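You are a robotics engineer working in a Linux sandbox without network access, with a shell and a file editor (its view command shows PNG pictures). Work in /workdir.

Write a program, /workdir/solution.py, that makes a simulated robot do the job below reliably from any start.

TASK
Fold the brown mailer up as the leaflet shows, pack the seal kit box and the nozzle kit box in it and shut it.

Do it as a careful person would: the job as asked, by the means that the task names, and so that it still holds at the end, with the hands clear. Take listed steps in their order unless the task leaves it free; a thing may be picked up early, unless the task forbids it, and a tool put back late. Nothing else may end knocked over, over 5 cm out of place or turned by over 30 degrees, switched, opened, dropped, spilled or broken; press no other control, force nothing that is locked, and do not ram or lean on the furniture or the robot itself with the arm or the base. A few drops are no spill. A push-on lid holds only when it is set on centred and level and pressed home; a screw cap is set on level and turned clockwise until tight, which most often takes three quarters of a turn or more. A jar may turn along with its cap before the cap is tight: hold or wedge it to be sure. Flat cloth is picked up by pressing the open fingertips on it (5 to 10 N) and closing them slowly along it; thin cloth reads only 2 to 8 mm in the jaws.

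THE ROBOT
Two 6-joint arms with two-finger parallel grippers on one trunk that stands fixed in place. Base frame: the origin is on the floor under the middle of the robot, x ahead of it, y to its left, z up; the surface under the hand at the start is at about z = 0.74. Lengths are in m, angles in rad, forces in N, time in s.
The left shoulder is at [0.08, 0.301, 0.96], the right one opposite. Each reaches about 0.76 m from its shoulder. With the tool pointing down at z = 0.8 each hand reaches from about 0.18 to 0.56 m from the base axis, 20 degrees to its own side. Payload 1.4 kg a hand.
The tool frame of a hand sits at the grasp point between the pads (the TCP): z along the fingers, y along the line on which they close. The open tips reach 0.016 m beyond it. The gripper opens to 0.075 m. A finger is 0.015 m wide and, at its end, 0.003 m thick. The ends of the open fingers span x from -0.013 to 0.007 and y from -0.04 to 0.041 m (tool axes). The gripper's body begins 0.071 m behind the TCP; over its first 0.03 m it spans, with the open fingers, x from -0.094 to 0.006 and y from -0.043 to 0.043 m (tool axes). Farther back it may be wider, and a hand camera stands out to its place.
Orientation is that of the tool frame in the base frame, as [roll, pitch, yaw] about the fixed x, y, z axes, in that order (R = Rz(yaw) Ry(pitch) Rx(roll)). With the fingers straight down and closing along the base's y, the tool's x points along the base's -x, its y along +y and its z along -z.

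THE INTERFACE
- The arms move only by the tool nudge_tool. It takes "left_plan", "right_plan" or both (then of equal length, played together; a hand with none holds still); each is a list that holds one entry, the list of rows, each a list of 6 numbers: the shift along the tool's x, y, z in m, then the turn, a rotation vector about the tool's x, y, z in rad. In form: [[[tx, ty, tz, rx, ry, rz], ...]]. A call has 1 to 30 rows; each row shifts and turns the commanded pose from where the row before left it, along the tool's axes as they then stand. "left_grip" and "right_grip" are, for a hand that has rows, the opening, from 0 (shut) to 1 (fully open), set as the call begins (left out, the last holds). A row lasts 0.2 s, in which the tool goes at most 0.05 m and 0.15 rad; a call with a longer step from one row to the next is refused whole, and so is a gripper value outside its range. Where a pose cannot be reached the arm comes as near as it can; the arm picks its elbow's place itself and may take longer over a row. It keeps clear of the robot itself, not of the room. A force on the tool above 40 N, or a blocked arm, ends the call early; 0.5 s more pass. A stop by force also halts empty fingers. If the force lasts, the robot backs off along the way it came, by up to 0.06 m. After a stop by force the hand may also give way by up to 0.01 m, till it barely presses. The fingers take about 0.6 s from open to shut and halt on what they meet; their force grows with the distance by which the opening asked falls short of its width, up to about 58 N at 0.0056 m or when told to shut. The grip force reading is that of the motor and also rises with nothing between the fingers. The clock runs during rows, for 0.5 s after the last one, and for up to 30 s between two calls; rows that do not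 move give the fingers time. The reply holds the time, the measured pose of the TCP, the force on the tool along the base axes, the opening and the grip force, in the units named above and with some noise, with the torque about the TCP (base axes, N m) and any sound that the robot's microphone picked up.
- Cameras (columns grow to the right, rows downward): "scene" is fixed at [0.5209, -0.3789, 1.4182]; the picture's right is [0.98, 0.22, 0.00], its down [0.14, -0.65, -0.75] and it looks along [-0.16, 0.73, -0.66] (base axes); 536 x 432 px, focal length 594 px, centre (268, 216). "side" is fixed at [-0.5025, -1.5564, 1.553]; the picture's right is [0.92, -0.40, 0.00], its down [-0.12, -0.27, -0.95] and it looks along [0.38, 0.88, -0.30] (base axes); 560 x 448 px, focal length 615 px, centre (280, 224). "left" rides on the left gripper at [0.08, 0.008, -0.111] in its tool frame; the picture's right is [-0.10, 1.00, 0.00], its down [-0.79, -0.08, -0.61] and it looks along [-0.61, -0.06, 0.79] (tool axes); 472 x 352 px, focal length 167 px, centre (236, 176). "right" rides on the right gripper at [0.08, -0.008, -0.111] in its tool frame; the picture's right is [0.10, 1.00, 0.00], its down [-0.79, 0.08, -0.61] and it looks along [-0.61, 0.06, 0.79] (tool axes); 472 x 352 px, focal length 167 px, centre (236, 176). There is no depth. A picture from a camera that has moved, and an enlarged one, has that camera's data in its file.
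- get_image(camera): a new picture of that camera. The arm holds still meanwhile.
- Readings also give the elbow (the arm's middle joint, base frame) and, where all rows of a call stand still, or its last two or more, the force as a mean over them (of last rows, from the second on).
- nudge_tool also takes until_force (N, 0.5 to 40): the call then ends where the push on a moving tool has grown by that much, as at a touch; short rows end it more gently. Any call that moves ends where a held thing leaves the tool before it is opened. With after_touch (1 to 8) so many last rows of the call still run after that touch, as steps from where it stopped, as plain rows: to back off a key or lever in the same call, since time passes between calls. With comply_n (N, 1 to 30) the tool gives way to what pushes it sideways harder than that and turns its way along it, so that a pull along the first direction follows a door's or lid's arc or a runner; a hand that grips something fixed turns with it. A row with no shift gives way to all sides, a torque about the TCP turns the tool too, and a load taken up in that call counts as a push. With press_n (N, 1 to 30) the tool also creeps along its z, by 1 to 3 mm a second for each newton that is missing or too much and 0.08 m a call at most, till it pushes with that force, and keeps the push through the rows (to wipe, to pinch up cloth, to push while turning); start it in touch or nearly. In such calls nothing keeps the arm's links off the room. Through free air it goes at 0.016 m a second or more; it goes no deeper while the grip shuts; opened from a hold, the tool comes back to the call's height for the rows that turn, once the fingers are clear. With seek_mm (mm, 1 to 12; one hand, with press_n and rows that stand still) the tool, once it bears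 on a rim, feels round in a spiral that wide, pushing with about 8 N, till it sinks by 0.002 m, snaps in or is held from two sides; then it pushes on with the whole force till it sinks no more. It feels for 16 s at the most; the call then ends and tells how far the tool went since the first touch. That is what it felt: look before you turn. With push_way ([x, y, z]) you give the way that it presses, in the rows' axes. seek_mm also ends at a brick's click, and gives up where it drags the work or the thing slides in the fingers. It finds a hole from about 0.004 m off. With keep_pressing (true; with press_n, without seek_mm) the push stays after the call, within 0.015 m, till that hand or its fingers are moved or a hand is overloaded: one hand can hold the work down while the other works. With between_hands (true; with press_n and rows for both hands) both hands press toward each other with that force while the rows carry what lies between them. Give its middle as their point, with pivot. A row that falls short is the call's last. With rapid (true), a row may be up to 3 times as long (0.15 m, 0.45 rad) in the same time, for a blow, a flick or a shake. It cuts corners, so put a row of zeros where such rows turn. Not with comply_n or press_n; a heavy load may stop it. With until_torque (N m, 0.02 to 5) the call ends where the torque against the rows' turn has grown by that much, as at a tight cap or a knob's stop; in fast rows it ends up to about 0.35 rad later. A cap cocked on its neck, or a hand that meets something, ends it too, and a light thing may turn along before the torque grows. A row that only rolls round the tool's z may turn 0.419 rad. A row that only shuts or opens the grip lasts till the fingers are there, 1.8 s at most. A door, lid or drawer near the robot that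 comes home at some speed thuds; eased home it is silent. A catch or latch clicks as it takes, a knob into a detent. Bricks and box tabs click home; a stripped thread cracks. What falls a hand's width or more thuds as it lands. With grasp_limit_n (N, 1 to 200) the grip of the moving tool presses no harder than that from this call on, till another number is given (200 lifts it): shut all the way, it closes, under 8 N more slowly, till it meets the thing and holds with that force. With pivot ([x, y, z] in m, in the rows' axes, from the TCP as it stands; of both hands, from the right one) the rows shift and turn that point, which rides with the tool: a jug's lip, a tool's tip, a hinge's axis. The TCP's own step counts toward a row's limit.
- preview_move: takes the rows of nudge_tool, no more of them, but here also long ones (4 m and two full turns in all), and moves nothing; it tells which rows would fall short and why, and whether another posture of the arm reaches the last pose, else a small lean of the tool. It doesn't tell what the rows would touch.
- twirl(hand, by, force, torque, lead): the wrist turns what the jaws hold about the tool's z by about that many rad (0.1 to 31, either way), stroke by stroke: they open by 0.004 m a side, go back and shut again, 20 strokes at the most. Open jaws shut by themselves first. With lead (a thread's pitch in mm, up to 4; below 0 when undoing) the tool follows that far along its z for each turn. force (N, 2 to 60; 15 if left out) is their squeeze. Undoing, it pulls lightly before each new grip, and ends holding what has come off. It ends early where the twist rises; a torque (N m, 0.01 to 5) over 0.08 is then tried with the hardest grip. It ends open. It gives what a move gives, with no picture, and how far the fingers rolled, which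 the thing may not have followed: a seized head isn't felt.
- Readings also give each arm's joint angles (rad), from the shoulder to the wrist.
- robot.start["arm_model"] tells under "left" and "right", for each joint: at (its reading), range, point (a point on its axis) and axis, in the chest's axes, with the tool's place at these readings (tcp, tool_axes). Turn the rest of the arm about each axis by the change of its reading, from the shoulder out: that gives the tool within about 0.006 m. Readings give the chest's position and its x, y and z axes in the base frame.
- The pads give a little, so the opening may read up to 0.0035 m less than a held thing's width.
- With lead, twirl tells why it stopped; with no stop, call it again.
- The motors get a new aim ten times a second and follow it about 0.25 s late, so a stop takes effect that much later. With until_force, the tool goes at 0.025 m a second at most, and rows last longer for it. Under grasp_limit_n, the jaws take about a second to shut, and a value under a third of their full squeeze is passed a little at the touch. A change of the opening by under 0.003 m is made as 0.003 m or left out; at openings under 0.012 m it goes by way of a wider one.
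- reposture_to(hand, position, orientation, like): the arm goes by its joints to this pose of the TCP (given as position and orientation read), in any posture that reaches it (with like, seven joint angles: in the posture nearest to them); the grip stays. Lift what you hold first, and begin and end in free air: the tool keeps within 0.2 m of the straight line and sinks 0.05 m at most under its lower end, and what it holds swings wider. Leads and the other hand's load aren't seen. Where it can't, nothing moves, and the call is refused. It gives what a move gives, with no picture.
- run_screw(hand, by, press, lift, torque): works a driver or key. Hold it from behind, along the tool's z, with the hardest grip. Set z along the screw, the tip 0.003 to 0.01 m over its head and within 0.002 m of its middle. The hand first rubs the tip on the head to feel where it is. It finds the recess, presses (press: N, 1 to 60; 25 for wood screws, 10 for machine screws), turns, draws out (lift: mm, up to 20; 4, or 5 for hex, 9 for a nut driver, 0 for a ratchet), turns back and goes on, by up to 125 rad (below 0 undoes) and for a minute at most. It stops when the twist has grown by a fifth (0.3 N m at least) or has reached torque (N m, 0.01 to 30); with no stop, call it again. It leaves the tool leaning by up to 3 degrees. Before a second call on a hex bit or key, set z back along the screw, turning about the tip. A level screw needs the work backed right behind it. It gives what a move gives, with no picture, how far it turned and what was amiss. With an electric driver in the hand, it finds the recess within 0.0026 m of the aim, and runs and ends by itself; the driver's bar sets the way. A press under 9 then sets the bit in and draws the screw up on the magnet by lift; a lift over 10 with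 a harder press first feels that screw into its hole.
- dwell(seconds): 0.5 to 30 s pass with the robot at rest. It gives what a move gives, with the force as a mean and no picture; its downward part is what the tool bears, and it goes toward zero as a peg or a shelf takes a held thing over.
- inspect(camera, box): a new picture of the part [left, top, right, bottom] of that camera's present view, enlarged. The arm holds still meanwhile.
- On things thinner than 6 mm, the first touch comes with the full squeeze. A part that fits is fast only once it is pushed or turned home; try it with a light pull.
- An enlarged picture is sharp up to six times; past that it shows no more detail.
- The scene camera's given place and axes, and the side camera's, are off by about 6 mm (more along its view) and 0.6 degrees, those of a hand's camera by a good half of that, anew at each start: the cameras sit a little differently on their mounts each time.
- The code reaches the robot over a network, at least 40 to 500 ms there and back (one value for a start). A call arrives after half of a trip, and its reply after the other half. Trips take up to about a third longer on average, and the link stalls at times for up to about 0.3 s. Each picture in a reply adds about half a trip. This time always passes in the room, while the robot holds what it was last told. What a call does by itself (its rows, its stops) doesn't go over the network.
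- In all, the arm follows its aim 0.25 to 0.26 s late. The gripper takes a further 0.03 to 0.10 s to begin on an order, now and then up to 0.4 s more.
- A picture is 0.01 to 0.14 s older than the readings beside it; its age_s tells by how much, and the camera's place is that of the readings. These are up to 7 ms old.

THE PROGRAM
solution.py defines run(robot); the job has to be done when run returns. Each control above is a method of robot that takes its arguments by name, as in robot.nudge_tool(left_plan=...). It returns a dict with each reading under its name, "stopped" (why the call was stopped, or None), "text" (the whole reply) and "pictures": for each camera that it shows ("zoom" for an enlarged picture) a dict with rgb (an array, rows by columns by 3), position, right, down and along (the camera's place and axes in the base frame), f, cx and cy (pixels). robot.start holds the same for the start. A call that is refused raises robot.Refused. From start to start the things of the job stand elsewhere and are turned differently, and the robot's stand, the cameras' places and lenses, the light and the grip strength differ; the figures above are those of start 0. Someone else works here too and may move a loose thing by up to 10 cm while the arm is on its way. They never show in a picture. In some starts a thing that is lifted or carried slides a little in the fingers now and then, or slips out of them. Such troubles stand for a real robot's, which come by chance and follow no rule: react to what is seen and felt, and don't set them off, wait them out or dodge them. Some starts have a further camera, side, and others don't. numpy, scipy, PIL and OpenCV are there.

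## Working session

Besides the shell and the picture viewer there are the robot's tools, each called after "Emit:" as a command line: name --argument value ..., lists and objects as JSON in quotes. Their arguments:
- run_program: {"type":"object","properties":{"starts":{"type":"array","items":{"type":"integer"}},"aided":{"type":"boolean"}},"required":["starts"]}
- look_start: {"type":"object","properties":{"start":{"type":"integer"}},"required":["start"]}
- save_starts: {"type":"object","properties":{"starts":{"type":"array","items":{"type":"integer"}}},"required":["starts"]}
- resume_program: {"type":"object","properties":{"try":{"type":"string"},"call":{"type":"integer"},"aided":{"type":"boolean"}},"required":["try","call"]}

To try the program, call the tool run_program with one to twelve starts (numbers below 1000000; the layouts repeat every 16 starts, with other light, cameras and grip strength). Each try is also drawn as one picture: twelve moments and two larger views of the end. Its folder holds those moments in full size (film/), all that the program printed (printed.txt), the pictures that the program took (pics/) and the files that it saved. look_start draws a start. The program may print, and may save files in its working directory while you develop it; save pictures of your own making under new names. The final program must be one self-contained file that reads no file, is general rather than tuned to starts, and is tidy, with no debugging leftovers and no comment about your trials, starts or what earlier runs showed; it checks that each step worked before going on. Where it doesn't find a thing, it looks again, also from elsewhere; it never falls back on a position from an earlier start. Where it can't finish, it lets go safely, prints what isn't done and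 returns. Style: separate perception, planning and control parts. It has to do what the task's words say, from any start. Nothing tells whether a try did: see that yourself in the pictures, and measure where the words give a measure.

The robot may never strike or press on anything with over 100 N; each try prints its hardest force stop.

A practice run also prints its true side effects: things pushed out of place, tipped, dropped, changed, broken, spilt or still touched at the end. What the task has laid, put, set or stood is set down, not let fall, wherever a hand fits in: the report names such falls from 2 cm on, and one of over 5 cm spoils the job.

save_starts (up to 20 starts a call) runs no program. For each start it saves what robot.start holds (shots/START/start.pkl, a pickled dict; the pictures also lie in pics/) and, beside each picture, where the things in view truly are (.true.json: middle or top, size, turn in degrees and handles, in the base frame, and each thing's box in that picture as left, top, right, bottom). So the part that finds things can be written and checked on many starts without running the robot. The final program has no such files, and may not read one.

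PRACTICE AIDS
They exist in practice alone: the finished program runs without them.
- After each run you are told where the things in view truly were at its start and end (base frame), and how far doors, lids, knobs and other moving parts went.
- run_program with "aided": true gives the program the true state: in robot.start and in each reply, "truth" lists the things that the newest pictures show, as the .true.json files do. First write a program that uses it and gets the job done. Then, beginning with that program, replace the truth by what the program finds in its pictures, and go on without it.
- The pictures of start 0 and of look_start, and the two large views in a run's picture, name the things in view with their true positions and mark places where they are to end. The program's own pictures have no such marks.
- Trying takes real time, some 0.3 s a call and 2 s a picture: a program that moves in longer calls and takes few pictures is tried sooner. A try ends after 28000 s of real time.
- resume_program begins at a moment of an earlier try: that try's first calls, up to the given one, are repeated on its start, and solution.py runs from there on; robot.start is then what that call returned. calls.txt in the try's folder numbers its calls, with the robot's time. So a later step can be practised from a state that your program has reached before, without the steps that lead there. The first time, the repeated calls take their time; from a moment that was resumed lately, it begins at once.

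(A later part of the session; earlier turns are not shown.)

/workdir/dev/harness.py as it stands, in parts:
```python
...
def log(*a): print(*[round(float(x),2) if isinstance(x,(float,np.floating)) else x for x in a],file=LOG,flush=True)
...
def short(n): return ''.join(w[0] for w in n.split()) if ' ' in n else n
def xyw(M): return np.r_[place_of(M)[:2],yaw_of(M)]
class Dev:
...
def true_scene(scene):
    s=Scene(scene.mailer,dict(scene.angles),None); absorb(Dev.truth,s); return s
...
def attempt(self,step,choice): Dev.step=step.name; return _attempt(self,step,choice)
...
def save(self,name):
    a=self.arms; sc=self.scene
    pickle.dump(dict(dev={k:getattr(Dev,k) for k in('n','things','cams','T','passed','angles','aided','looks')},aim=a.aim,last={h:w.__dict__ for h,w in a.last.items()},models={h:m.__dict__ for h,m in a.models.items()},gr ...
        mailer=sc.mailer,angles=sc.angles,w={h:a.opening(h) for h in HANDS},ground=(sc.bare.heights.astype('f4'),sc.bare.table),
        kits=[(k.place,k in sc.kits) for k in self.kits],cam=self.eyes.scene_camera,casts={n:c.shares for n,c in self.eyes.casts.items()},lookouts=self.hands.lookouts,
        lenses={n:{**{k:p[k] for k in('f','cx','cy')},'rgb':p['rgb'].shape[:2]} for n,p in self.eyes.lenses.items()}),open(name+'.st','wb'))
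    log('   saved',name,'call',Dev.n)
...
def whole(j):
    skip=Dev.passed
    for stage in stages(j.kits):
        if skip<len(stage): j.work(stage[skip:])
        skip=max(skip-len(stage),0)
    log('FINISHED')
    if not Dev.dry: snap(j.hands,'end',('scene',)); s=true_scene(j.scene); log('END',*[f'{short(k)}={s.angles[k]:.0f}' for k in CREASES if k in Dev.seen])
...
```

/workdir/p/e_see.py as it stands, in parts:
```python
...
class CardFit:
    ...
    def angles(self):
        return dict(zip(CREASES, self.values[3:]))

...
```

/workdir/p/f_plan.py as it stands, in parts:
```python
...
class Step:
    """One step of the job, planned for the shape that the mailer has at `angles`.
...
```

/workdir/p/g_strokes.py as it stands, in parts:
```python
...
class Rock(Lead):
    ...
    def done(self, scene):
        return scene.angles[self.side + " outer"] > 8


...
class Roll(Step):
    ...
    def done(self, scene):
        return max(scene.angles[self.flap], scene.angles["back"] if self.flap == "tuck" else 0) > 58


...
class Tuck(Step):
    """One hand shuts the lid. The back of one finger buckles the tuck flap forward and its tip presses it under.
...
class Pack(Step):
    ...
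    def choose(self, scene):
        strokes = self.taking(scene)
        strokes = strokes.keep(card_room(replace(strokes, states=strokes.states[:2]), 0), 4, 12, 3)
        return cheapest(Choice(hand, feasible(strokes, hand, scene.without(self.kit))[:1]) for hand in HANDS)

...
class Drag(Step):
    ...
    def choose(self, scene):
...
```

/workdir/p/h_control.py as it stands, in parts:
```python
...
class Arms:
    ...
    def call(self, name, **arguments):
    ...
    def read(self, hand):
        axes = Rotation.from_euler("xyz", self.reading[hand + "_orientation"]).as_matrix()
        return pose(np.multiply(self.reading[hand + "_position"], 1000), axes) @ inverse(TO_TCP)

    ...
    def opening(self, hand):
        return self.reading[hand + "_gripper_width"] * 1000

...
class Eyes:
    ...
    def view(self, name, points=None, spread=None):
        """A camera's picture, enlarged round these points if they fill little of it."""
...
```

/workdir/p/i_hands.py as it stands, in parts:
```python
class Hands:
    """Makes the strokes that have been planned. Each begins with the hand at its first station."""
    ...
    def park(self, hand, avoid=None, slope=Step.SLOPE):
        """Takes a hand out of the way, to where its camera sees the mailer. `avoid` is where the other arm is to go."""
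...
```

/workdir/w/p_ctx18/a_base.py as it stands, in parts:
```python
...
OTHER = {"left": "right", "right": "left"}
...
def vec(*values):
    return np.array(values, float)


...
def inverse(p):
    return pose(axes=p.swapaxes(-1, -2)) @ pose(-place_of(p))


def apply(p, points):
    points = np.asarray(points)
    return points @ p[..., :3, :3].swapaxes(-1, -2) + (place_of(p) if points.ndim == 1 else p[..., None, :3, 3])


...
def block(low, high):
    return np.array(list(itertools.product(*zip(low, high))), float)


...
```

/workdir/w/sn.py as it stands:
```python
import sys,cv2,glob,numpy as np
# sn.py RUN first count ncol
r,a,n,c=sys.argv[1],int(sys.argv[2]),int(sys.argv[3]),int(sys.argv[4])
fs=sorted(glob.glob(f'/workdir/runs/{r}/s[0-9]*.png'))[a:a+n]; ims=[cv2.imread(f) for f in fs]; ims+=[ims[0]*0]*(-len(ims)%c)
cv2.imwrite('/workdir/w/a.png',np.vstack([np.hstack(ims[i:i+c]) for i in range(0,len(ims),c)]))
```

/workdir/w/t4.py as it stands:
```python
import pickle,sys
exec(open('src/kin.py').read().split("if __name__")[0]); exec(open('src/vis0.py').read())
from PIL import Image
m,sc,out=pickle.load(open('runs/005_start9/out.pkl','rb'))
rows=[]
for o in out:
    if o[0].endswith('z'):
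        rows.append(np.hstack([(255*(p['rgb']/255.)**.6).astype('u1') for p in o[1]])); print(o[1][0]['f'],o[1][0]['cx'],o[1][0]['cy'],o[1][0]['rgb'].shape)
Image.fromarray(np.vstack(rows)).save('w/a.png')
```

View /workdir/w/a.png

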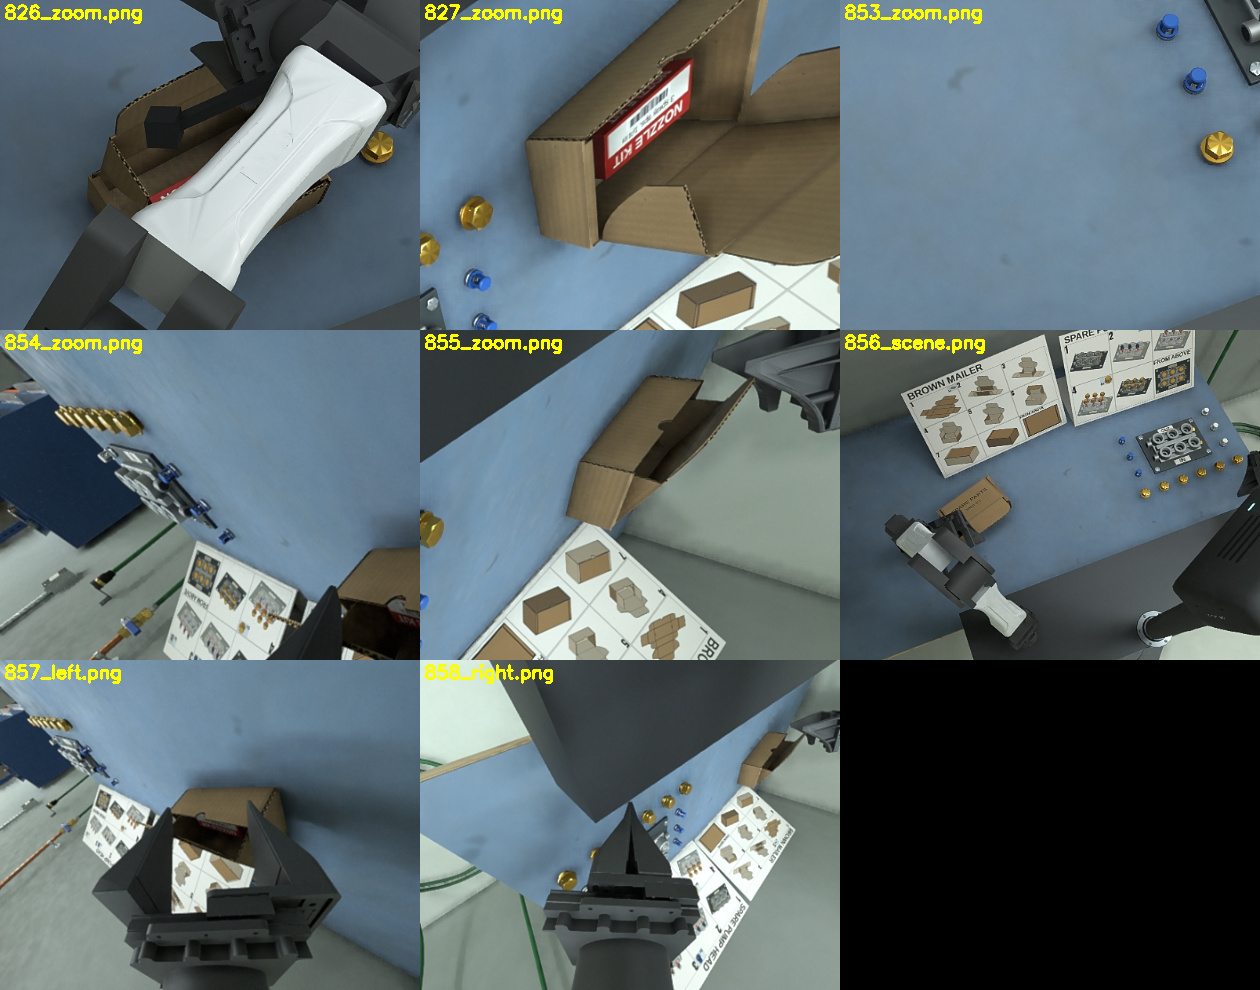

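```bash
cd /workdir && cat > w/tucks.py <<'E'
import sys,glob,re
for r in sys.argv[1:]:
  for d in sorted(glob.glob(f'/workdir/runs/{r}_*')):
    try: L=open(d+'/log.txt').read().split('\n')
    except: continue
    for i,l in enumerate(L):
        if l.startswith('STEP shutting'):
            lags=[];res=''
            for m in L[i+1:]:
                if m.startswith('STEP'): break
                g=re.search(r'\[\d+\] \[\s*(-?[\d.]+)\s+(-?[\d.]+)\s*\] lag \[\s*(\S+)\s+(\S+)\s*\]',m)
                if g: lags.append((round(float(g[1])),round(float(g[2])),round(float(g[3])),round(float(g[4]))))
                if 'look' in m and not res: res=re.sub(r'\s+',' ',m.split('ag=')[1])[:75]
                if 'TROUBLE' in m: res+=m[:40]
            print(d.split('/')[-1][:3],d.split('start')[-1],l[22:27],re.sub(r'[a-z]+=','',l.split(' ',6)[-1]).replace('.0',''),'|',lags[0][:2] if lags else '',' '.join(f'{a[2]},{a[3]}' for a in lags if a[0] in(17,25,35,45,55,63,68,70,75,85,92) and a is not lags[0]),'|',res)
E
python3 w/tucks.py 093 091 087
```

```text
093 71 right 0 -1 0 | (0, -6) 2,-1 0,-4 4,1 8,4 8,5 8,8 8,7 6,11 3,8 -5,5 -4,3 | 0.92/598 dM=[-0.8 -0. -0. ] lid=92 tuck=88 lw=91 rw=91 ERR [ 0.1 0. -0.1] 
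093 74 left  0 1 10 | (2, 1) 4,2 5,-2 6,1 5,2 5,4 4,4 2,3 0,9 -2,7 -3,8 -3,1 | 0.91/570 dM=[-1.1 -1.6 0.5] lid=92 tuck=88 ERR [-0.2 0. 0.1] 
093 76 right 0 -1 0 | (5, -5) 6,0 11,1 11,6 0,8 0,8 -1,11 -1,8 3,14 1,11 -5,9 -5,4 | 0.90/620 dM=[2.6 5. 0.7] lid=92 tuck=88 lw=91 rw=91 ERR [ 0.4 -0.6 -0.5] lw
093 82 left  0 1 0 | (5, -3) 9,0 8,3 7,10 4,5 1,4 1,9 1,8 5,14 0,9 -5,5 -5,-1 | 0.03/21 dM=[-54.4 16.1 6.6] lid=56 tuck=110 ERR [ 218.6 -181.6 -3.3] lid-12
093 83 right 0 -1 0 | (-1, -2) 1,1 2,-3 4,-1 13,7 8,-2 6,10 4,8 3,12 2,9 -5,8 -4,3 | 0.91/618 dM=[3. 6.4 1. ] lid=92 tuck=88 lw=91 rw=91 ERR [ 0.8 0.1 -0.2] 
093 86 right 0 -1 0 | (4, -2) 6,1 11,0 11,3 2,9 6,9 6,17 6,16 5,17 0,11 -7,5 -8,-1 | 0.97/721 dM=[ 1.3 17.6 0.3] lid=56 tuck=31 rw=91 ERR [ 0.1 -0.9 0.3] lt+5
093 86 right 0 -1 0 | (56, 31) 14,7 17,11 14,10 12,10 10,16 9,13 9,18 4,12 -3,6 -3,-1 | 0.94/711 dM=[1.2 7.4 2.8] ERR [ 0.1 -1.1 0.3] lt+6
093 86 right 0 1 0 | (53, 43) 8,7 12,12 11,10 9,7 7,9 5,4 8,19 3,12 -5,6 -4,-1 | 0.92/604 dM=[-0.4 9. -0.5] lid=55 tuck=34 rw=89 ERR [ 0.2 -1.3 -0.3] 
093 86 right 0 1 0 | (55, 34) -1,1 9,7 12,12 11,10 10,10 8,10 5,4 9,20 3,14 -2,6 -2,-1 | 0.92/603 dM=[-0.1 8.9 -0. ] ERR [-0.1 -1.5 -0.4] 
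093 86 right 0 1 0 | (56, 33) 10,8 13,12 11,10 9,11 7,11 5,5 8,20 3,15 -3,6 -3,-1 | 0.91/598 dM=[0. 9.4 0.6] ERR [ 0.5 -1.2 0.1] 
093 86 right 0 1 0 | (55, 33) 0,0 11,8 14,13 12,11 10,12 8,12 7,9 8,20 4,15 -3,6 -3,0 | 0.91/603 dM=[-0.6 9.2 0.3] ERR [ 0.3 -2. -0.5] lt+4
093 86 right 0 1 0 | (55, 33) 0,-1 11,9 14,12 11,11 10,12 8,11 6,5 10,21 5,15 -2,7 -2,0 | 0.92/586 dM=[-0.3 9. 0.5] ERR [-0. -1.5 0. ] lt+4 li-4
093 86 right 0 1 0 | (56, 33) -2,10 11,14 12,10 12,10 10,10 8,3 10,21 5,16 -2,6 -2,0 | 0.91/555 dM=[0.2 6.4 0.1] ERR [ 0.5 -1.5 0.1] lt+5 li-4
093 86 right 0 1 0 | (56, 33) 13,10 15,13 13,13 10,13 9,12 7,7 8,20 4,16 -3,6 -2,0 | 0.90/586 dM=[-0.3 8.9 0.4] ERR [ 0.3 -2. -0.3] lt+6 li-5
093 86 right 0 1 10 | (56, 32) 2,10 12,13 16,12 13,14 11,11 8,5 10,21 7,16 1,6 1,0 | 0.91/565 dM=[0.5 7.2 0.9] ERR [ 0.1 -1.5 0.1] lt+6 li-6
093 86 right 0 -1 0 | (56, 34) 14,11 18,14 15,13 14,16 14,20 14,16 10,21 6,16 1,6 1,0 | 0.91/563 dM=[0. 8.2 0.3] ERR [ 0.1 -1.7 0.2] lt+6 li-6
093 86 right 0 -1 0 | (56, 34) -3,11 13,14 16,12 14,16 11,10 8,4 11,21 7,16 1,6 1,0 | 0.89/562 dM=[0.3 6.9 0.7] ERR [ 0.1 -1.4 0.4] lt+7 li-6
093 89 right 0 -1 0 | (4, -7) 7,1 8,-3 7,4 8,6 5,8 3,12 1,9 -1,9 -2,7 -6,6 -4,3 | 0.95/626 dM=[1.6 7.5 0.2] lid=92 tuck=88 lw=91 rw=91 ERR [ 0.3 0.3 -0.4] 
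093 93 right 0 -1 0 | (1, -4) 4,0 7,0 7,3 5,4 4,4 4,3 2,6 1,14 0,9 -5,5 -4,2 | 0.91/625 dM=[0.1 6. 0.5] lid=92 tuck=88 rw=91 ERR [ 0.1 0.1 -0.2] 
093 95 right 0 -1 0 | (2, -2) 4,1 4,-1 4,3 2,2 2,2 2,2 3,1 7,5 4,6 -2,4 -2,1 | 0.91/585 dM=[ 0.4 -6.1 0. ] lid=92 tuck=88 rw=91 ERR [ 0.3 -0.3 0.2] 
091 64 left  0 1 0 | (3, -6) 5,1 6,-3 9,1 9,3 2,7 0,7 -1,5 4,9 2,7 -4,5 -3,3 | 0.98/646 dM=[-2. 7.5 -1.5] lid=92 tuck=88 lw=91 rw=91 ERR [-0.1 0.6 0.2] 
091 65 right 0 1 10 | (0, 3) 2,0 2,-6 7,-1 8,2 7,3 7,3 0,3 -1,10 -1,7 -4,3 -4,3 | 0.84/382 dM=[-0.4 3. 0.1] front=90 lid=92 tuck=88 lw=91 ERR [ 0.4 -0.3 -0. 
091 66 left  0 1 0 | (3, 1) 6,2 10,0 9,3 2,6 -2,-2 0,7 -1,5 3,9 2,9 -4,5 -3,2 | 0.96/560 dM=[-3.3 7.8 -0.5] lid=92 tuck=88 rw=91 ERR [-0.4 -0.7 -0.2] 
091 70 right 0 -1 0 | (1, -6) 4,1 5,-3 5,1 6,5 5,4 4,4 2,5 3,14 0,10 -5,5 -4,4 | 0.91/598 dM=[-1. 3.8 -0.4] lid=92 tuck=88 lw=91 rw=91 ERR [ 0.2 -0.5 0.4] 
091 72 right 0 -1 0 | (2, -6) 4,0 8,-2 9,1 9,5 6,10 4,13 2,9 0,13 -1,10 -6,10 -6,4 | 0.92/668 dM=[1.2 5.1 0.2] lid=92 tuck=88 lw=91 rw=91 ERR [ 1.1 -1.1 -0.1] 
091 75 right 0 -1 0 | (3, -7) 6,1 7,-4 11,1 12,6 6,6 7,12 5,10 5,13 3,10 -5,7 -4,3 | 0.95/692 dM=[ 0.5 6. -0.6] lid=92 tuck=88 lw=91 rw=91 ERR [-0.4 0.2 -0.1] 
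087 49 right 0 -1 0 | (1, -1) 3,1 2,-4 4,1 7,4 7,5 7,6 8,7 8,11 4,7 -4,6 -4,3 | 0.89/613 dM=[ 0.1 -0.5 0.1] lid=92 tuck=88 lw=91 rw=91 ERR [ 0. -0.2 -0.3] 
087 55 right 0 1 0 | (3, -3) 6,1 6,-5 12,3 10,10 8,11 6,12 0,8 6,16 2,12 -5,9 -5,3 | 0.89/619 dM=[0.1 9.4 1.1] lid=92 tuck=88 lw=91 rw=91 ERR [ 0.2 0.6 -0.4] rt
087 58 right 0 1 0 | (2, -7) 4,0 3,-3 6,-1 12,6 10,-1 4,11 3,10 4,15 2,13 -5,12 -5,5 | 0.95/620 dM=[2.2 6.9 1.2] lid=92 tuck=88 lw=91 rw=91 ERR [ 0.6 -0.3 -0.1] l
087 61 left  0 1 0 | (2, 2) -5,13 -4,2 8,20 7,19 5,19 1,23 -4,16 0,19 -3,17 -8,11 -8,5 | 0.39/204 dM=[-19.7 -32.8 -4.7] lid=20 tuck=105 ERR [ -3.6 -13. -10.4] tuck+
087 61 left  0 -1 0 | (41, 26) -4,15 14,22 14,25 10,19 -6,10 -10,3 -13,7 -13,13 -26,1 -26,-6 | 0.78/470 dM=[ 1.1 -19.4 -2.7] lid=50 tuck=15 ERR [ 0.1 -0.8 -0.2] tuck+23
087 61 left  0 -1 0 | (58, -11) -5,16 15,24 13,26 9,19 -4,8 -8,2 -12,7 -14,13 -24,1 -25,-5 | 0.93/525 dM=[ 0.2 -3.6 5.3] tuck=-7 ERR [-0.3 -1. -0.1] 
087 61 left  0 1 0 | (58, -7) 2,13 11,18 8,21 5,22 -1,18 -5,11 -4,17 -5,17 -10,10 -11,4 | 0.92/522 dM=[3.4 2.5 1.9] tuck=-22 ERR [-0.8 -0.4 -0.3] 
087 61 left  0 1 0 | (59, -22) 1,15 21,23 15,28 14,29 10,20 1,12 -5,18 17,36 12,30 11,24 | 0.92/585 dM=[-4.8 5.4 6.1] lid=21 lw=90 rw=90 ERR [-0.2 0.8 -0.3] lw+16
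087 61 left  0 -1 0 | (21, -23)  | TROUBLE a move ended early: stopped in r
087 61 left  0 -1 0 | (25, -13) -8,-4 -14,-5 -20,0 0,8 29,16 25,19 29,21 36,35 39,35 41,40 27,29 22,31 23,28 | 0.11/44 dM=[ -1.4 -69.6 -11.2] lid=92 tuck=88 lw=91 ERR [ -26.5 -148.3 -159
087 62 left  0 -1 0 | (4, -2) 8,2 9,-3 14,2 11,6 11,10 5,12 3,7 9,19 6,15 -1,10 -1,3 | 0.85/486 dM=[-1. 3.4 -1.1] lid=18 tuck=103 lw=85 rw=90 ERR [ 0.2 1. -0. ] l
087 62 left  0 -1 0 | (19, 28) 10,11 15,12 13,12 18,16 10,10 1,3 20,27 16,21 8,11 7,4 | 0.84/481 dM=[ 3.7 19.9 0.8] ERR [ 0.2 0.9 -0.1] 
087 62 left  0 -1 0 | (19, 28) 12,14 14,13 12,14 17,18 11,9 2,3 10,15 12,20 4,11 4,4 | 0.82/471 dM=[ 4.7 15.2 -1.7] ERR [-0.1 1.1 -0.3] rt+4
```

```bash
cd /workdir && ls -t dev | head -20; cat dev/all.py; cat b.py; grep -n "saved 22\|saved 21" runs/093_start8[26]/log.txt runs/087_start6[12]/log.txt; cat p/c_mailer.py | sed -n 1,93p
```

```text
harness.py
all.py
dr.py
fr.py
t4.py
t3.py
t1.py
t2.py
f1.py
old
def main(j):
    Dev.watch=("drawing",); whole(j)
#!/usr/bin/env python3
"""b.py EXP [state] : p/*.py + dev/harness.py + dev/EXP.py -> solution.py"""
import sys,pickle,base64,zlib,py_compile,glob,os
src=''.join(open(f).read() for f in sorted(glob.glob('/workdir/p/[a-z]_*.py')))
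src+='STATE='+(repr(base64.b64encode(zlib.compress(open(sys.argv[2],'rb').read()))) if len(sys.argv)>2 else 'None')+'\n'
open('/workdir/solution.py','w').write(src+open('/workdir/dev/harness.py').read()+open(f'/workdir/dev/{sys.argv[1]}.py').read()); py_compile.compile('/workdir/solution.py',doraise=True)
runs/093_start82/log.txt:221:   saved 21 call 746
runs/093_start82/log.txt:225:   saved 22 call 771
runs/093_start86/log.txt:305:   saved 21 call 926
runs/093_start86/log.txt:309:   saved 22 call 951
runs/087_start61/log.txt:422:   saved 21 call 964
runs/087_start61/log.txt:427:   saved 22 call 991
runs/087_start62/log.txt:217:   saved 21 call 720
runs/087_start62/log.txt:221:   saved 22 call 745


# ======================================================================================
# Geometry: the mailer
# Its frame lies on the table under the middle of the floor panel: x to the right, y toward the lid.
# ======================================================================================

BOARD = 3.0
HALF_DEPTH, WALL_HEIGHT = 51.5, 63.1
EAR_X, OUTER_X, TOP_X, INNER_X, INNER_END = 85.0, 88.0, 151.3, 158.0, 218.4
LID_Y, WING_X, TUCK_Y, TUCK_END = 114.6, 76.5, 214.0, 271.0
SIDES = {"left": -1, "right": 1}
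SHUT = {"lid": 92, "tuck": 88, "left wing": 91, "right wing": 91}


@dataclass
class Panel:
    """One stiff panel: its outline on the flat blank and the crease that joins it to its parent."""
    outline: np.ndarray
    parent: str = None
    hinge: tuple = (0, 0)
    outward: tuple = (0, 1)

    def __post_init__(self):
        self.outline = np.array(self.outline, float)
        if cv2.contourArea(self.outline.astype(np.float32), True) < 0:
            self.outline = self.outline[::-1]
        self.out, self.pivot = vec(*self.outward, 0), vec(*self.hinge, BOARD / 2)
        self.axis = np.cross(self.out, Z)
        lattice = np.stack(grid(*[np.arange(-120, 120, 6)] * 2), 1) @ turn(Z, 17)[:2, :2] + self.outline.mean(0)
        inside = [p for p in lattice if cv2.pointPolygonTest(self.outline.astype(np.float32), p, True) > 2]
        flat = np.vstack([along_edges(self.outline, 4), np.reshape(inside, (-1, 2))])
        self.points = np.c_[flat, np.full(len(flat), BOARD / 2)]

    def covers(self, points):
        """Whether these points of the flat blank lie within the panel's hull."""
        sides = ConvexHull(self.outline).equations
        return (points @ sides[:, :2].T + sides[:, 2] < 0).all(-1)

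    def fold(self, angle):
        return pose(self.pivot) @ turn(self.axis, angle) @ pose(-self.pivot)


def symmetric(half):
    return half + [(-x, y) for x, y in reversed(half)]


def make_panels():
    notch = [(11, -LID_Y), (9.5, -109.1), (5.5, -105.1), (.1, -103.6)]
    panels = {
        "floor": Panel(symmetric([(OUTER_X, -HALF_DEPTH), (OUTER_X, HALF_DEPTH)])),
        "front": Panel(symmetric([(85.3, -HALF_DEPTH), (85.3, -LID_Y)] + notch), "floor", (0, -HALF_DEPTH), (0, -1)),
        "back": Panel(symmetric([(85.3, HALF_DEPTH), (85.3, LID_Y), (77.5, LID_Y)]), "floor", (0, HALF_DEPTH)),
        "lid": Panel(symmetric([(77.5, LID_Y), (77.5, 117.6), (77.5, 208), (77.5, 214.5), (72.3, 214.5)]), "back", (0, LID_Y)),
        "tuck": Panel(symmetric([(72.3, 214.5), (72.3, 250), (70.6, 257.5), (66, 264.5), (58.8, 269.3),
                                 (51.5, TUCK_END)]), "lid", (0, TUCK_Y))}
    ear = vec((85.3, 54.7), (131.8, 54.7), (131.8, 96.5), (107, 111), (85.3, 112.3))
    wing = vec((77.5, 117.6), (84, 118.1), (92.5, 120.7), (103.7, 127.7), (113, 136), (121.8, 146.5),
               (130.6, 159.5), (130.6, 188.5), (77.5, 208))
    outer = vec((OUTER_X, -53), (TOP_X, -53), (TOP_X, -48.6), (TOP_X, 48.6), (TOP_X, 53), (OUTER_X, 53))
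    top = vec((TOP_X, -48.6), (INNER_X, -48.3), (INNER_X, 48.3), (TOP_X, 48.6))
    inner = vec((INNER_X, -48.3), (INNER_END, -45.6), (INNER_END, -10.5), (221.2, -8), (221.2, 8),
                (INNER_END, 10.5), (INNER_END, 45.6), (INNER_X, 48.3))
    for side, s in SIDES.items():
        for name, outline, parent, hinge_x in [
                ("front ear", ear * (1, -1), "front", EAR_X), ("back ear", ear, "back", EAR_X),
                ("wing", wing, "lid", WING_X), ("outer", outer, "floor", OUTER_X),
                ("top", top, side + " outer", TOP_X), ("inner", inner, side + " top", INNER_X)]:
            panels[f"{side} {name}"] = Panel(outline * (s, 1), parent, (s * hinge_x, 0), (s, 0))
    return panels


PANELS = make_panels()


def panel_poses(angles):
    """Where each panel of the flat blank has gone at these crease angles, in the mailer's frame.

    An entry "place" among the angles moves the whole mailer.
    """
    poses = {"floor": angles.get("place", np.eye(4))}
    for name, panel in PANELS.items():
        if panel.parent:
            angle = angles.get(name, 0)
            poses[name] = poses[panel.parent] @ panel.fold(angle) if angle else poses[panel.parent]
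    return poses


def card_points(angles, names=PANELS):
    poses = panel_poses(angles)
    return np.vstack([np.zeros((0, 3))] + [apply(poses[name], PANELS[name].points) for name in names])
```

```bash
cd /workdir && cat dev/t4.py dev/t3.py; cat > dev/t5.py <<'E'
def main(j):
    Dev.watch=("shutting",); Dev.side=False
    j.ATTEMPTS=2
    whole(j)
E
./b.py t5 runs/093_start86/22.st; ls runs/093_start86/pics | grep -c side; ls runs/093_start82/pics | grep -c side; python3 - <<'E'
import pickle
for r in ('86','82'):
    d=pickle.load(open(f'/workdir/runs/093_start{r}/22.st','rb')); print(r,d['dev']['cams'].keys(),{k:round(v) for k,v in d['angles'].items()})
E
```

```text
def truly(j,lab):
    Dev.truth=[]; j.eyes.view('scene',j.scene.points()); t=true_scene(j.scene); log('TRUE',lab,j.arms.reading['time'],*[f'{short(k)}={t.angles[k]:.1f}' for k in ('lid','tuck','front','back','left wing','right wing') if k in Dev.seen])
def main(j):
    Dev.watch=(); Dev.side=True
    s=Tuck(angles=dict(j.scene.angles)); j.attempt(s,s.choose(j.scene)); truly(j,'tuck'); j.arms.wait(20); truly(j,'later')
    for k in range(3):
        if not s.done(j.scene): return
        p=Shut(angles=dict(j.scene.angles)); j.attempt(p,p.choose(j.scene)); truly(j,'shut'); j.arms.wait(20); truly(j,'later')
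def main(j):
    Dev.watch=("rolling",); Dev.side=False
    n=Hands.note
    def note(self,lab):
        n(self,lab+f" z={(inverse(self.scene.mailer)@self.arms.tool('left'))[2,3]:.1f} c{self.arms.clicks}")
    Hands.note=note
    s=Wrap('left',angles=dict(j.scene.angles)); j.attempt(s,s.choose(j.scene))
2
2
86 dict_keys(['scene', 'side']) {'front': 90, 'back': 90, 'lid': 4, 'tuck': -2, 'left front ear': 90, 'left back ear': 90, 'left wing': 98, 'left outer': 90, 'left top': 90, 'left inner': 90, 'right front ear': 90, 'right back ear': 90, 'right wing': 92, 'right outer': 90, 'right top': 90, 'right inner': 90}
82 dict_keys(['scene', 'side']) {'front': 90, 'back': 90, 'lid': 5, 'tuck': -3, 'left front ear': 90, 'left back ear': 90, 'left wing': 97, 'left outer': 90, 'left top': 90, 'left inner': 90, 'right front ear': 90, 'right back ear': 90, 'right wing': 96, 'right outer': 90, 'right top': 90, 'right inner': 90}
```

```bash
cd /workdir && cat > dev/t5.py <<'E'
def film(j,cams):
    def note(self,lab):
        a=self.arms; Mi=inverse(self.scene.mailer); Dev.truth=[]
        pts=apply(self.scene.mailer,block((-90,-70,0),(90,70,170)).reshape(-1,3)) if 0 else apply(self.scene.mailer,vec(*itertools.product((-70,70),(-60,60),(20,150))))
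        ims=[]
        for cam in cams:
            if cam=='side':
                T,f,W,H=Dev.cams[cam]; d=apply(inverse(T)@self.scene.mailer,vec(0,0,85)); u=vec(W,H)/2+f*d[:2]/d[2]; hw=f*140/d[2]
                im=a.call('inspect',camera=cam,box=[int(max(0,u[0]-hw)),int(max(0,u[1]-hw*.8)),int(min(W,u[0]+hw)),int(min(H,u[1]+hw*.8))])['pictures']['zoom']['rgb']
            else: im=self.eyes.view(cam,pts).picture['rgb']
            im=cv2.resize(im,(400,320),interpolation=cv2.INTER_AREA); cv2.putText(im,f'{Dev.n} {lab[:12]}',(4,18),0,.6,(255,255,0),2); ims.append(im)
        cv2.imwrite(f's{Dev.k:03d}.png',np.hstack(ims)[...,::-1]); Dev.k+=1
        t=true_scene(self.scene)
        log(f'   [{Dev.n}]',lab,f'w{a.opening(Dev.hand):.1f} dM={xyw(Mi@t.mailer)} tilt={Dev.tilt}',*[f'{short(k)}={t.angles[k]:.0f}' for k in ('back','lid','tuck','front','left wing','right wing') if k in Dev.seen])
    Hands.note=note
def main(j):
    for k in range(2):
        s=Tuck(angles=dict(j.scene.angles)); c=s.choose(j.scene); Dev.hand=c.hand
        film(j,(OTHER[c.hand],) if k==0 else ('scene',))
        if k==0: j.hands.park(OTHER[c.hand],slope=15); j.hands.lookouts[OTHER[c.hand],Step.SLOPE]=j.hands.lookouts[OTHER[c.hand],15]
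        j.attempt(s,c)
        if s.done(j.scene): return
        save(j,f'3{k}')
E
./b.py t5 runs/093_start86/22.st
```

```text
(no output)
```

Emit:
resume_program --try "093_start86" --call 951 --aided true

```text
start 86: the program ran to its end; ended at 2147 s after 55 calls; force stops 0; side effects: none; picture: runs/094_start86/film.png
truly, at the start (base frame, m): brown mailer middle [0.46, -0.192, 0.741], turned -107.0 degrees; seal kit box middle [0.728, -0.09, 0.75], turned 170.0 degrees; brown mailer inside top [0.464, -0.193, 0.743], turned -107.0 degrees; nozzle kit box middle [0.366, -0.459, 0.75], turned 64.0 degrees; brown mailer left front ear middle [0.413, -0.066, 0.741], turned to -0.0 degrees (shut 90.0, open 0.0); port cap middle [0.212, -0.456, 0.751], turned -135.0 degrees; brown mailer front wall middle [0.381, -0.168, 0.741], turned to 0.0 degrees (shut 90.0, open 0.0); brown mailer right front ear middle [0.351, -0.272, 0.741], turned to -0.0 degrees (shut 90.0, open 0.0); brown mailer right inner wall middle [0.406, -0.373, 0.741], turned to -0.0 degrees (shut 90.0, open 0.0); brown mailer right wall top middle [0.416, -0.34, 0.741], turned to -0.0 degrees (shut 90.0, open 0.0); inlet valve middle [0.253, -0.511, 0.753], turned -135.0 degrees; brown mailer right outer wall middle [0.426, -0.307, 0.741], turned to -0.0 degrees (shut 90.0, open 0.0); brown mailer left outer wall middle [0.495, -0.077, 0.741], turned to -0.0 degrees (shut 90.0, open 0.0); brown mailer left wall top middle [0.505, -0.044, 0.741], turned to -0.0 degrees (shut 90.0, open 0.0); brown mailer left inner wall middle [0.514, -0.011, 0.741], turned to -0.0 degrees (shut 90.0, open 0.0); port cap middle [0.168, -0.5, 0.751], turned -135.0 degrees
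truly, at the end (base frame, m): brown mailer middle [0.531, -0.04, 0.741], turned -88.0 degrees; seal kit box middle [0.526, -0.045, 0.753], turned -86.0 degrees; brown mailer inside top [0.535, -0.04, 0.743], turned -88.0 degrees; nozzle kit box middle [0.525, -0.041, 0.773], turned 94.0 degrees; inlet valve middle [0.338, -0.596, 0.753], turned -85.0 degrees; inlet valve middle [0.295, -0.554, 0.753], turned -110.0 degrees; inlet valve middle [0.253, -0.511, 0.753], turned -135.0 degrees; port cap middle [0.212, -0.456, 0.751], turned -135.0 degrees; leaflet middle [0.766, -0.425, 0.873], turned -133.0 degrees; port cap middle [0.168, -0.5, 0.751], turned -135.0 degrees; brown mailer right wall top middle [0.535, -0.125, 0.804], turned to 92.9 degrees (shut 90.0, open 0.0); brown mailer right front ear middle [0.506, -0.126, 0.772], turned to 89.5 degrees (shut 90.0, open 0.0); brown mailer right outer wall middle [0.535, -0.128, 0.773], turned to 89.6 degrees (shut 90.0, open 0.0); brown mailer left front ear middle [0.498, 0.044, 0.772], turned to 89.4 degrees (shut 90.0, open 0.0); brown mailer right inner wall middle [0.535, -0.121, 0.774], turned to 86.4 degrees (shut 90.0, open 0.0); brown mailer right lid wing middle [0.536, -0.116, 0.779], turned to 92.0 degrees (shut 90.0, open 0.0)
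truly, parts that move: brown mailer left front ear turns from 90 (shut) to 0 (open) degrees: -0 at the start, -24.7 to 155.4 on the way, 89.4 at the end; brown mailer front wall turns from 90 (shut) to 0 (open) degrees: 0 at the start, 0 to 146.9 on the way, 89.2 at the end; brown mailer right front ear turns from 90 (shut) to 0 (open) degrees: -0 at the start, -24.7 to 166.3 on the way, 89.5 at the end; brown mailer right inner wall turns from 90 (shut) to 0 (open) degrees: -0 at the start, -0 to 112.2 on the way, 86.4 at the end; brown mailer right wall top turns from 90 (shut) to 0 (open) degrees: -0 at the start, -0 to 99.5 on the way, 92.9 at the end; brown mailer right outer wall turns from 90 (shut) to 0 (open) degrees: -0 at the start, -0 to 90.4 on the way, 89.6 at the end; brown mailer left outer wall turns from 90 (shut) to 0 (open) degrees: -0 at the start, -0.1 to 91.4 on the way, 89.6 at the end; brown mailer left wall top turns from 90 (shut) to 0 (open) degrees: -0 at the start, -0.1 to 92.2 on the way, 84.4 at the end
```

```bash
cd /workdir; cut -c1-200 runs/094_start86/log.txt; python3 w/sn.py 094_start86 8 12 4
```

```text
STEP shutting the lid right 1.5 x=0.0 flip=1.0 pitch=-20.0
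   [959] [ 4. -2.] lag [ 0.1 -2.2] w50.0 dM=[-0.2  0.1  0.3] tilt=0 back=89 lid=5 tuck=-4 lw=97 rw=92
   [961] [ 6 18] lag [-4.6 -5.2] w55.9 dM=[-0.5  0.2  0.2] tilt=0 back=90 lid=9 tuck=3 front=89 lw=97 rw=92
   [963] [ 7 36] lag [-4.6 -5.7] w55.9 dM=[-0.5  0.2  0.2] tilt=0 back=90 lid=7 tuck=29 front=89 lw=97 rw=92
   [965] [ 8 55] lag [0.8 8.5] w55.9 dM=[-0.4  0.3  0.1] tilt=0 back=90 lid=13 tuck=55 front=89 lw=97 rw=92
   [967] [11 72] lag [-0.7  1.7] w55.9 dM=[-0.5  0.4  0.1] tilt=0 back=90 lid=17 tuck=58 front=89 lw=97 rw=92
   [969] [14 88] lag [2.2 0.6] w55.9 dM=[-0.7  0.3  0.1] tilt=0 back=91 lid=20 tuck=72 front=89 lw=97 rw=92
   [971] [ 17 103] lag [6.8 1.3] w52.9 dM=[-0.6  0.4  0.1] tilt=0 back=91 lid=25 tuck=87 front=89 lw=97 rw=92
   [973] [ 20 114] lag [5.1 0.9] w45.1 dM=[-0.6  0.4  0.1] tilt=0 back=91 lid=27 tuck=103 front=89 lw=97 rw=92
   [975] [ 25 122] lag [10.9  4.4] w40.5 dM=[-0.3  2.1 -0.6] tilt=0 back=91 lid=35 tuck=107 front=89 lw=97 rw=92
   [977] [ 35 122] lag [10.7  6.1] w40.7 dM=[-0.3  2.  -0.5] tilt=0 back=91 lid=45 tuck=107 front=89 lw=97 rw=92
   ! 978 stopped in row 2 (right hand): the held thing left the tool; the commanded pose is now the measured one
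   [980] [ 45 122] lag [8.8 4.6] w40.1 dM=[-2.3  3.3 -0.6] tilt=0 back=91 lid=53 tuck=103 front=89 lw=97 rw=92
   [982] [ 55 122] lag [ 1.3 -1.8] w39.5 dM=[-2.   8.4 -0.4] tilt=0 back=91 lid=56 tuck=105 front=90 lw=97 rw=92
   ! 983 stopped in row 4 (right hand): the held thing left the tool; the commanded pose is now the measured one
   [985] [ 63 122] lag [ 2.9 19.6] w39.1 dM=[-0.7 14.   0.3] tilt=0 lid=82 tuck=97 front=90 lw=97 rw=92
   [987] [ 68 118] lag [ 3.  18.5] w42.2 dM=[-0.7 14.   0.3] tilt=0 lid=85 tuck=94 front=90 lw=97 rw=92
   [989] [ 70 101] lag [ 6.8 24.7] w45.4 dM=[ 0.8 11.3  0.1] tilt=0 back=91 lid=89 tuck=90 front=89 lw=97 rw=92
   [991] [ 72 100] lag [ 6.  25.1] w48.3 dM=[ 0.8 11.1  0.2] tilt=0 back=91 lid=92 tuck=88 front=89 lw=97 rw=92
   [993] [75 98] lag [ 3.5 21.7] w54.4 dM=[ 0.7 12.9  0.3] tilt=0 back=91 lid=92 tuck=88 front=89 lw=97 rw=92
   [995] [79 96] lag [ 0.5 18. ] w62.4 dM=[ 0.9 15.   0.7] tilt=0 lid=92 tuck=88 front=89 lw=97 rw=92
   [997] [85 92] lag [-3.9 12.2] w70.1 dM=[ 0.4 17.2  0.7] tilt=0 lid=92 tuck=88 front=89 lw=97 rw=92
   [999] [92 88] lag [-3.1  5.8] w70.1 dM=[ 0.4 17.2  0.7] tilt=0 lid=92 tuck=88 front=89 lw=97 rw=92
   settled right 9.66 1.55
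   look70 [1006] t=2921 ag=0.96/731 dM=[ 0.7 16.3  1. ] lid=89 tuck=88 lw=91 ERR [ 0.2 -0.8  0.1] ri+4
took 2920.98
```

View /workdir/w/a.png

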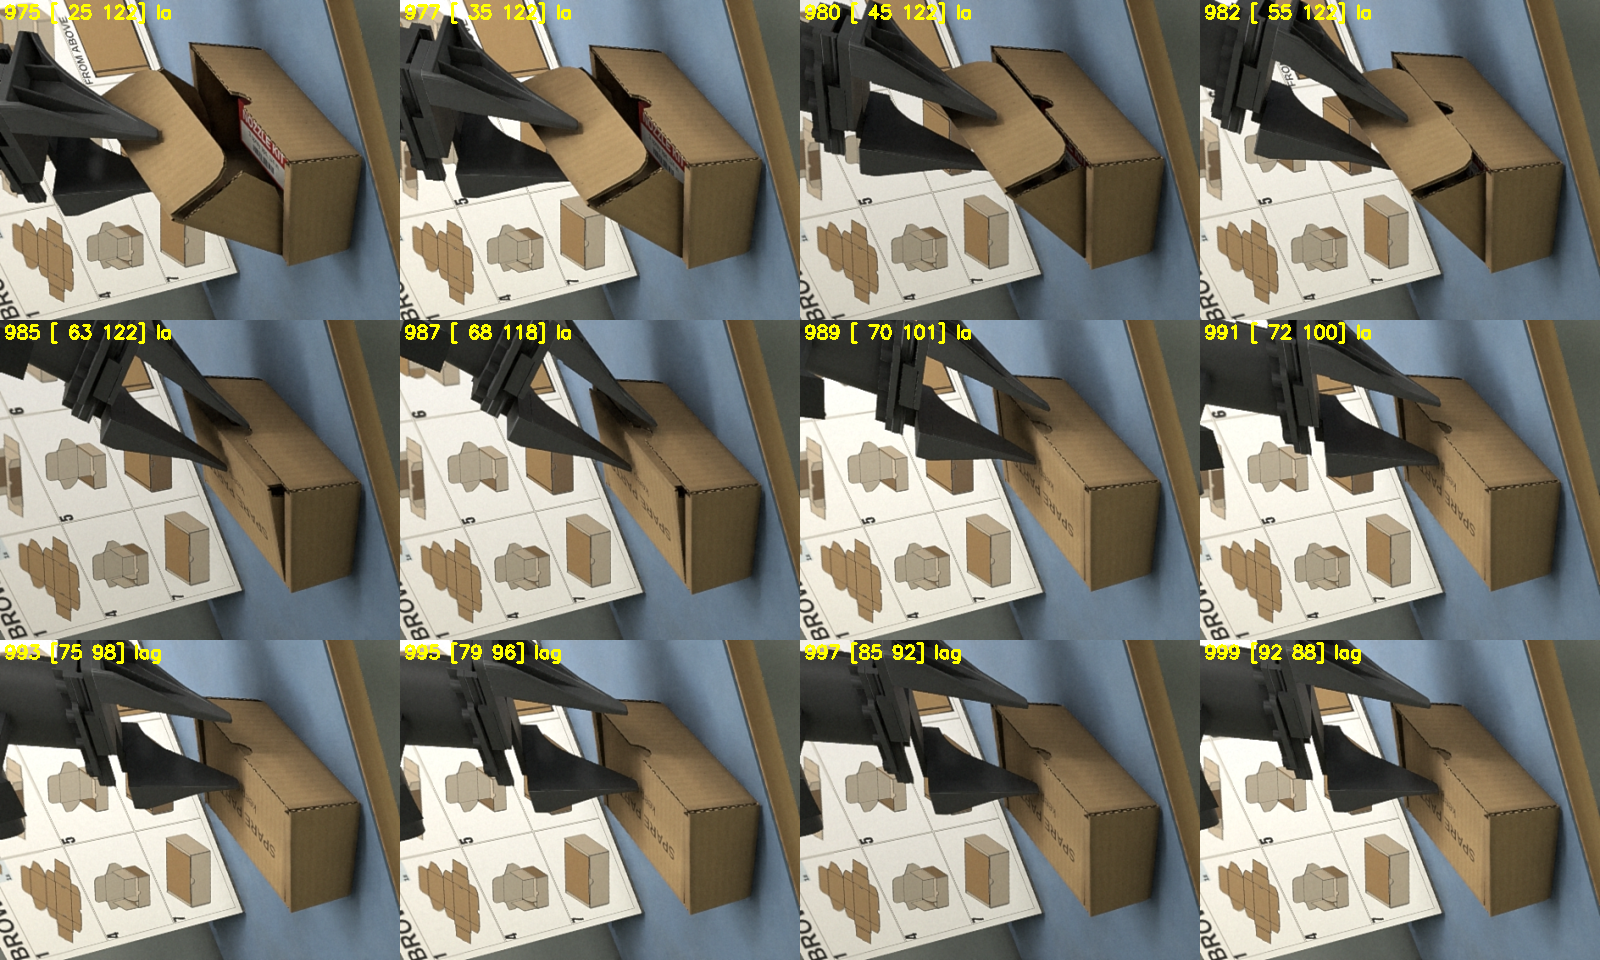

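```bash
cd /workdir && grep -n "class CardFit" -A125 p/e_see.py
```

```text
163:class CardFit:
164-    """Fits the mailer to pictures. The values are x, y, yaw, the crease angles, and six for the error of each camera."""
165-    SHAPE = 3 + len(CREASES)
166-
167-    def __init__(self, views, mailer, angles, place_spread=(0, 0), angle_spreads=None):
168-        self.views = views
169-        self.expected = np.r_[place_of(mailer)[:2], yaw_of(mailer), [angles.get(name, 0) for name in CREASES], np.zeros(6 * len(views))]
170-        self.spreads = np.r_[np.repeat(place_spread, (2, 1)), [(angle_spreads or {}).get(name, 0) for name in CREASES],
171-                             np.ravel([view.spread for view in views])]
172-        self.values = self.expected.copy()
173-
174-    @property
175-    def mailer(self):
176-        return on_table(*self.values[:3])
177-
178-    @property
179-    def angles(self):
180-        return dict(zip(CREASES, self.values[3:]))
181-
182-    @staticmethod
183-    def poses(values):
184-        return on_table(*values[:3]) @ np.array(list(panel_poses(dict(zip(CREASES, values[3:]))).values()))
185-
186-    def cameras(self, values):
187-        return [nudged(view.camera, change) for view, change in zip(self.views, values[self.SHAPE:].reshape(-1, 6))]
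188-
189-    def overlap(self, values):
190-        """The area of the mailer's outline that shows as card, less that which shows as table (mm^2 a picture)."""
191-        solids = apply(self.poses(values), OUTLINES)
192-        return np.mean([view.covered(view.evidence, solids, camera) for view, camera in zip(self.views, self.cameras(values))])
193-
194-    def likeness(self, values):
195-        """The overlap, with credit for the contours that run over other card where the pictures have an edge."""
196-        poses = self.poses(values)
197-        all_edges = [self.edges(view, camera, poses, 2) for view, camera in zip(self.views, self.cameras(values))]
198-        return self.overlap(values) + 14 * np.mean([(edges.found - .35)[edges.on_card & edges.shown].sum() for edges in all_edges])
199-
200-    def scan(self, index, candidates, score):
201-        trials = np.tile(self.values, (len(candidates), 1))
202-        trials[:, index] = candidates
203-        self.values = max(trials, key=score)
204-
205-    def edges(self, view, camera, poses, reach):
206-        """Looks across each contour for its edge in the picture, up to `reach` pixels to either side."""
207-        which, lift, across, on_card = RIMS.contours(poses, place_of(camera))
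208-        points = RIMS.placed(poses, which, lift)
209-        pixels = view.pixels(points, camera)
210-        normals = view.pixels(points + across, camera) - pixels
211-        scale, normals = np.linalg.norm(normals, axis=1), unit(normals)
212-        offsets = np.arange(-reach - 2.5, reach + 2.6, .5)
213-        lines = pixels[:, None] + offsets[:, None] * normals[:, None]
214-        warmth, light, card = (view.sample(image, lines) for image in (view.warmth, view.light, view.card))
215-        step = np.nan_to_num(np.where(on_card[:, None], 2 * np.abs(light[:, :-4] - light[:, 4:]), warmth[:, :-4] - warmth[:, 4:]))
216-        proper = (card[:, :-10] > .5) & np.where(on_card[:, None], card[:, 10:] > .5, card[:, 10:] < .5)
217-        strength = np.where(proper, step[:, 3:-3], 0)
218-        best = (np.minimum(strength, .3) + .3 * strength) * np.exp(-.5 * (offsets[5:-5] / reach) ** 2)
219-        near = best.argmax(1)[:, None] + np.arange(1, 6)
220-        weights = np.maximum(np.take_along_axis(step, near, 1), 1e-4) ** 2
221-        shift = (weights * offsets[near + 2]).sum(1) / weights.sum(1)
222-        found = np.take_along_axis(strength, near[:, :1] - 1, 1)[:, 0] > .13
223-        return Edges(which, lift, normals, pixels + shift[:, None] * normals, scale, on_card, found, np.abs(view.sample(view.evidence, pixels[:, None] - 3 * normals[:, None], 0))[:, 0] > .5)
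224-
225-    def misses(self, values, all_edges):
226-        poses = self.poses(values)
227-        return np.concatenate([((view.pixels(RIMS.placed(poses, edges.which, edges.lift), camera) - edges.pixels) * edges.normals).sum(1)
228-                               for view, camera, edges in zip(self.views, self.cameras(values), all_edges)])
229-
230-    def refine(self, reaches):
231-        """Draws the contours onto the edges, looking less far for them each time."""
232-        free = np.flatnonzero(self.spreads)
233-        for reach in reaches:
234-            poses = self.poses(self.values)
235-            all_edges = [self.edges(view, camera, poses, reach) for view, camera in zip(self.views, self.cameras(self.values))]
236-            scale, on_card, found, shown = (np.concatenate([getattr(edges, name) for edges in all_edges]) for name in ("scale", "on_card", "found", "shown"))
237-            misses = self.misses(self.values, all_edges)
238-            slopes = np.array([self.misses(self.values + .02 * step, all_edges) - misses for step in np.eye(len(self.values))[free]]).T / .02
239-            change, noise = np.zeros(len(free)), np.hypot(.5, np.where(on_card, 1.5, .4) * scale)
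240-            for _ in range(5):
241-                weights = found / (noise ** 2 + (misses + slopes @ change) ** 2 / max(1, reach / 5) ** 2) / 4
242-                information = (slopes.T * weights) @ slopes + np.diag(self.spreads[free] ** -2)
243-                change = -np.linalg.solve(information, (slopes.T * weights) @ misses + (self.values - self.expected)[free] / self.spreads[free] ** 2)
244-            self.values[free] += change
245-        self.doubts = np.zeros_like(self.values)
246-        self.doubts[free] = np.sqrt(np.diag(np.linalg.inv(information)))
247-        met = found & (np.abs(misses + slopes @ change) < 3 * noise)
248-        self.count, self.agreement = (met & ~on_card).sum(), (met & ~on_card).sum() / max(((shown | met) & ~on_card).sum(), 1)
249-        self.all_edges, self.met = all_edges, met
250-        return self
251-
252-
253-@dataclass
254-class Edges:
255-    which: np.ndarray
256-    lift: np.ndarray
257-    normals: np.ndarray
258-    pixels: np.ndarray
259-    scale: np.ndarray
260-    on_card: np.ndarray
261-    found: np.ndarray
262-    shown: np.ndarray
263-
264-
265-def locked(angles):
266-    """The creases that rolled side walls hold square."""
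267-    sums = {side: sum(angles[f"{side} {name}"] for name in ("outer", "top", "inner")) for side in SIDES}
268-    rolled = [side for side in SIDES if angles[side + " outer"] > 80 and sums[side] > 255]
269-    return [name for name in CREASES if "wing" not in name and name.split()[0] in rolled + ["front", "back"] * (len(rolled) // 2)]
270-
271-
272-def unlocked(angles):
273-    return [name for name in CREASES if name not in locked(angles)]
274-
275-
276-def fit_mailer(views, guesses, loose):
277-    """Fits the mailer, starting from the best of some guesses at its place and shape; the first is the likeliest.
278-
279-    The creases named in `loose` may have any angle.
280-    """
281-    loose, fast = [name for name in loose if "top" not in name], locked(guesses[0][1])
282-    spreads = {name: 25 if name in loose else 0 if name in fast else 6 if name in ("front", "back") else 3 for name in CREASES}
283-    starts = [CardFit(views, mailer, angles, (20, 5), spreads) for mailer, angles in guesses]
284-    fit, shapes = max(starts, key=lambda fit: fit.overlap(fit.values) + 300 * (fit is starts[0])), slice(3, CardFit.SHAPE)
285-
286-    def likely(values):
287-        return fit.likeness(values) - 60 * np.minimum(np.abs(values - starts[0].expected)[shapes] / 25, 2).sum()
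288-
```

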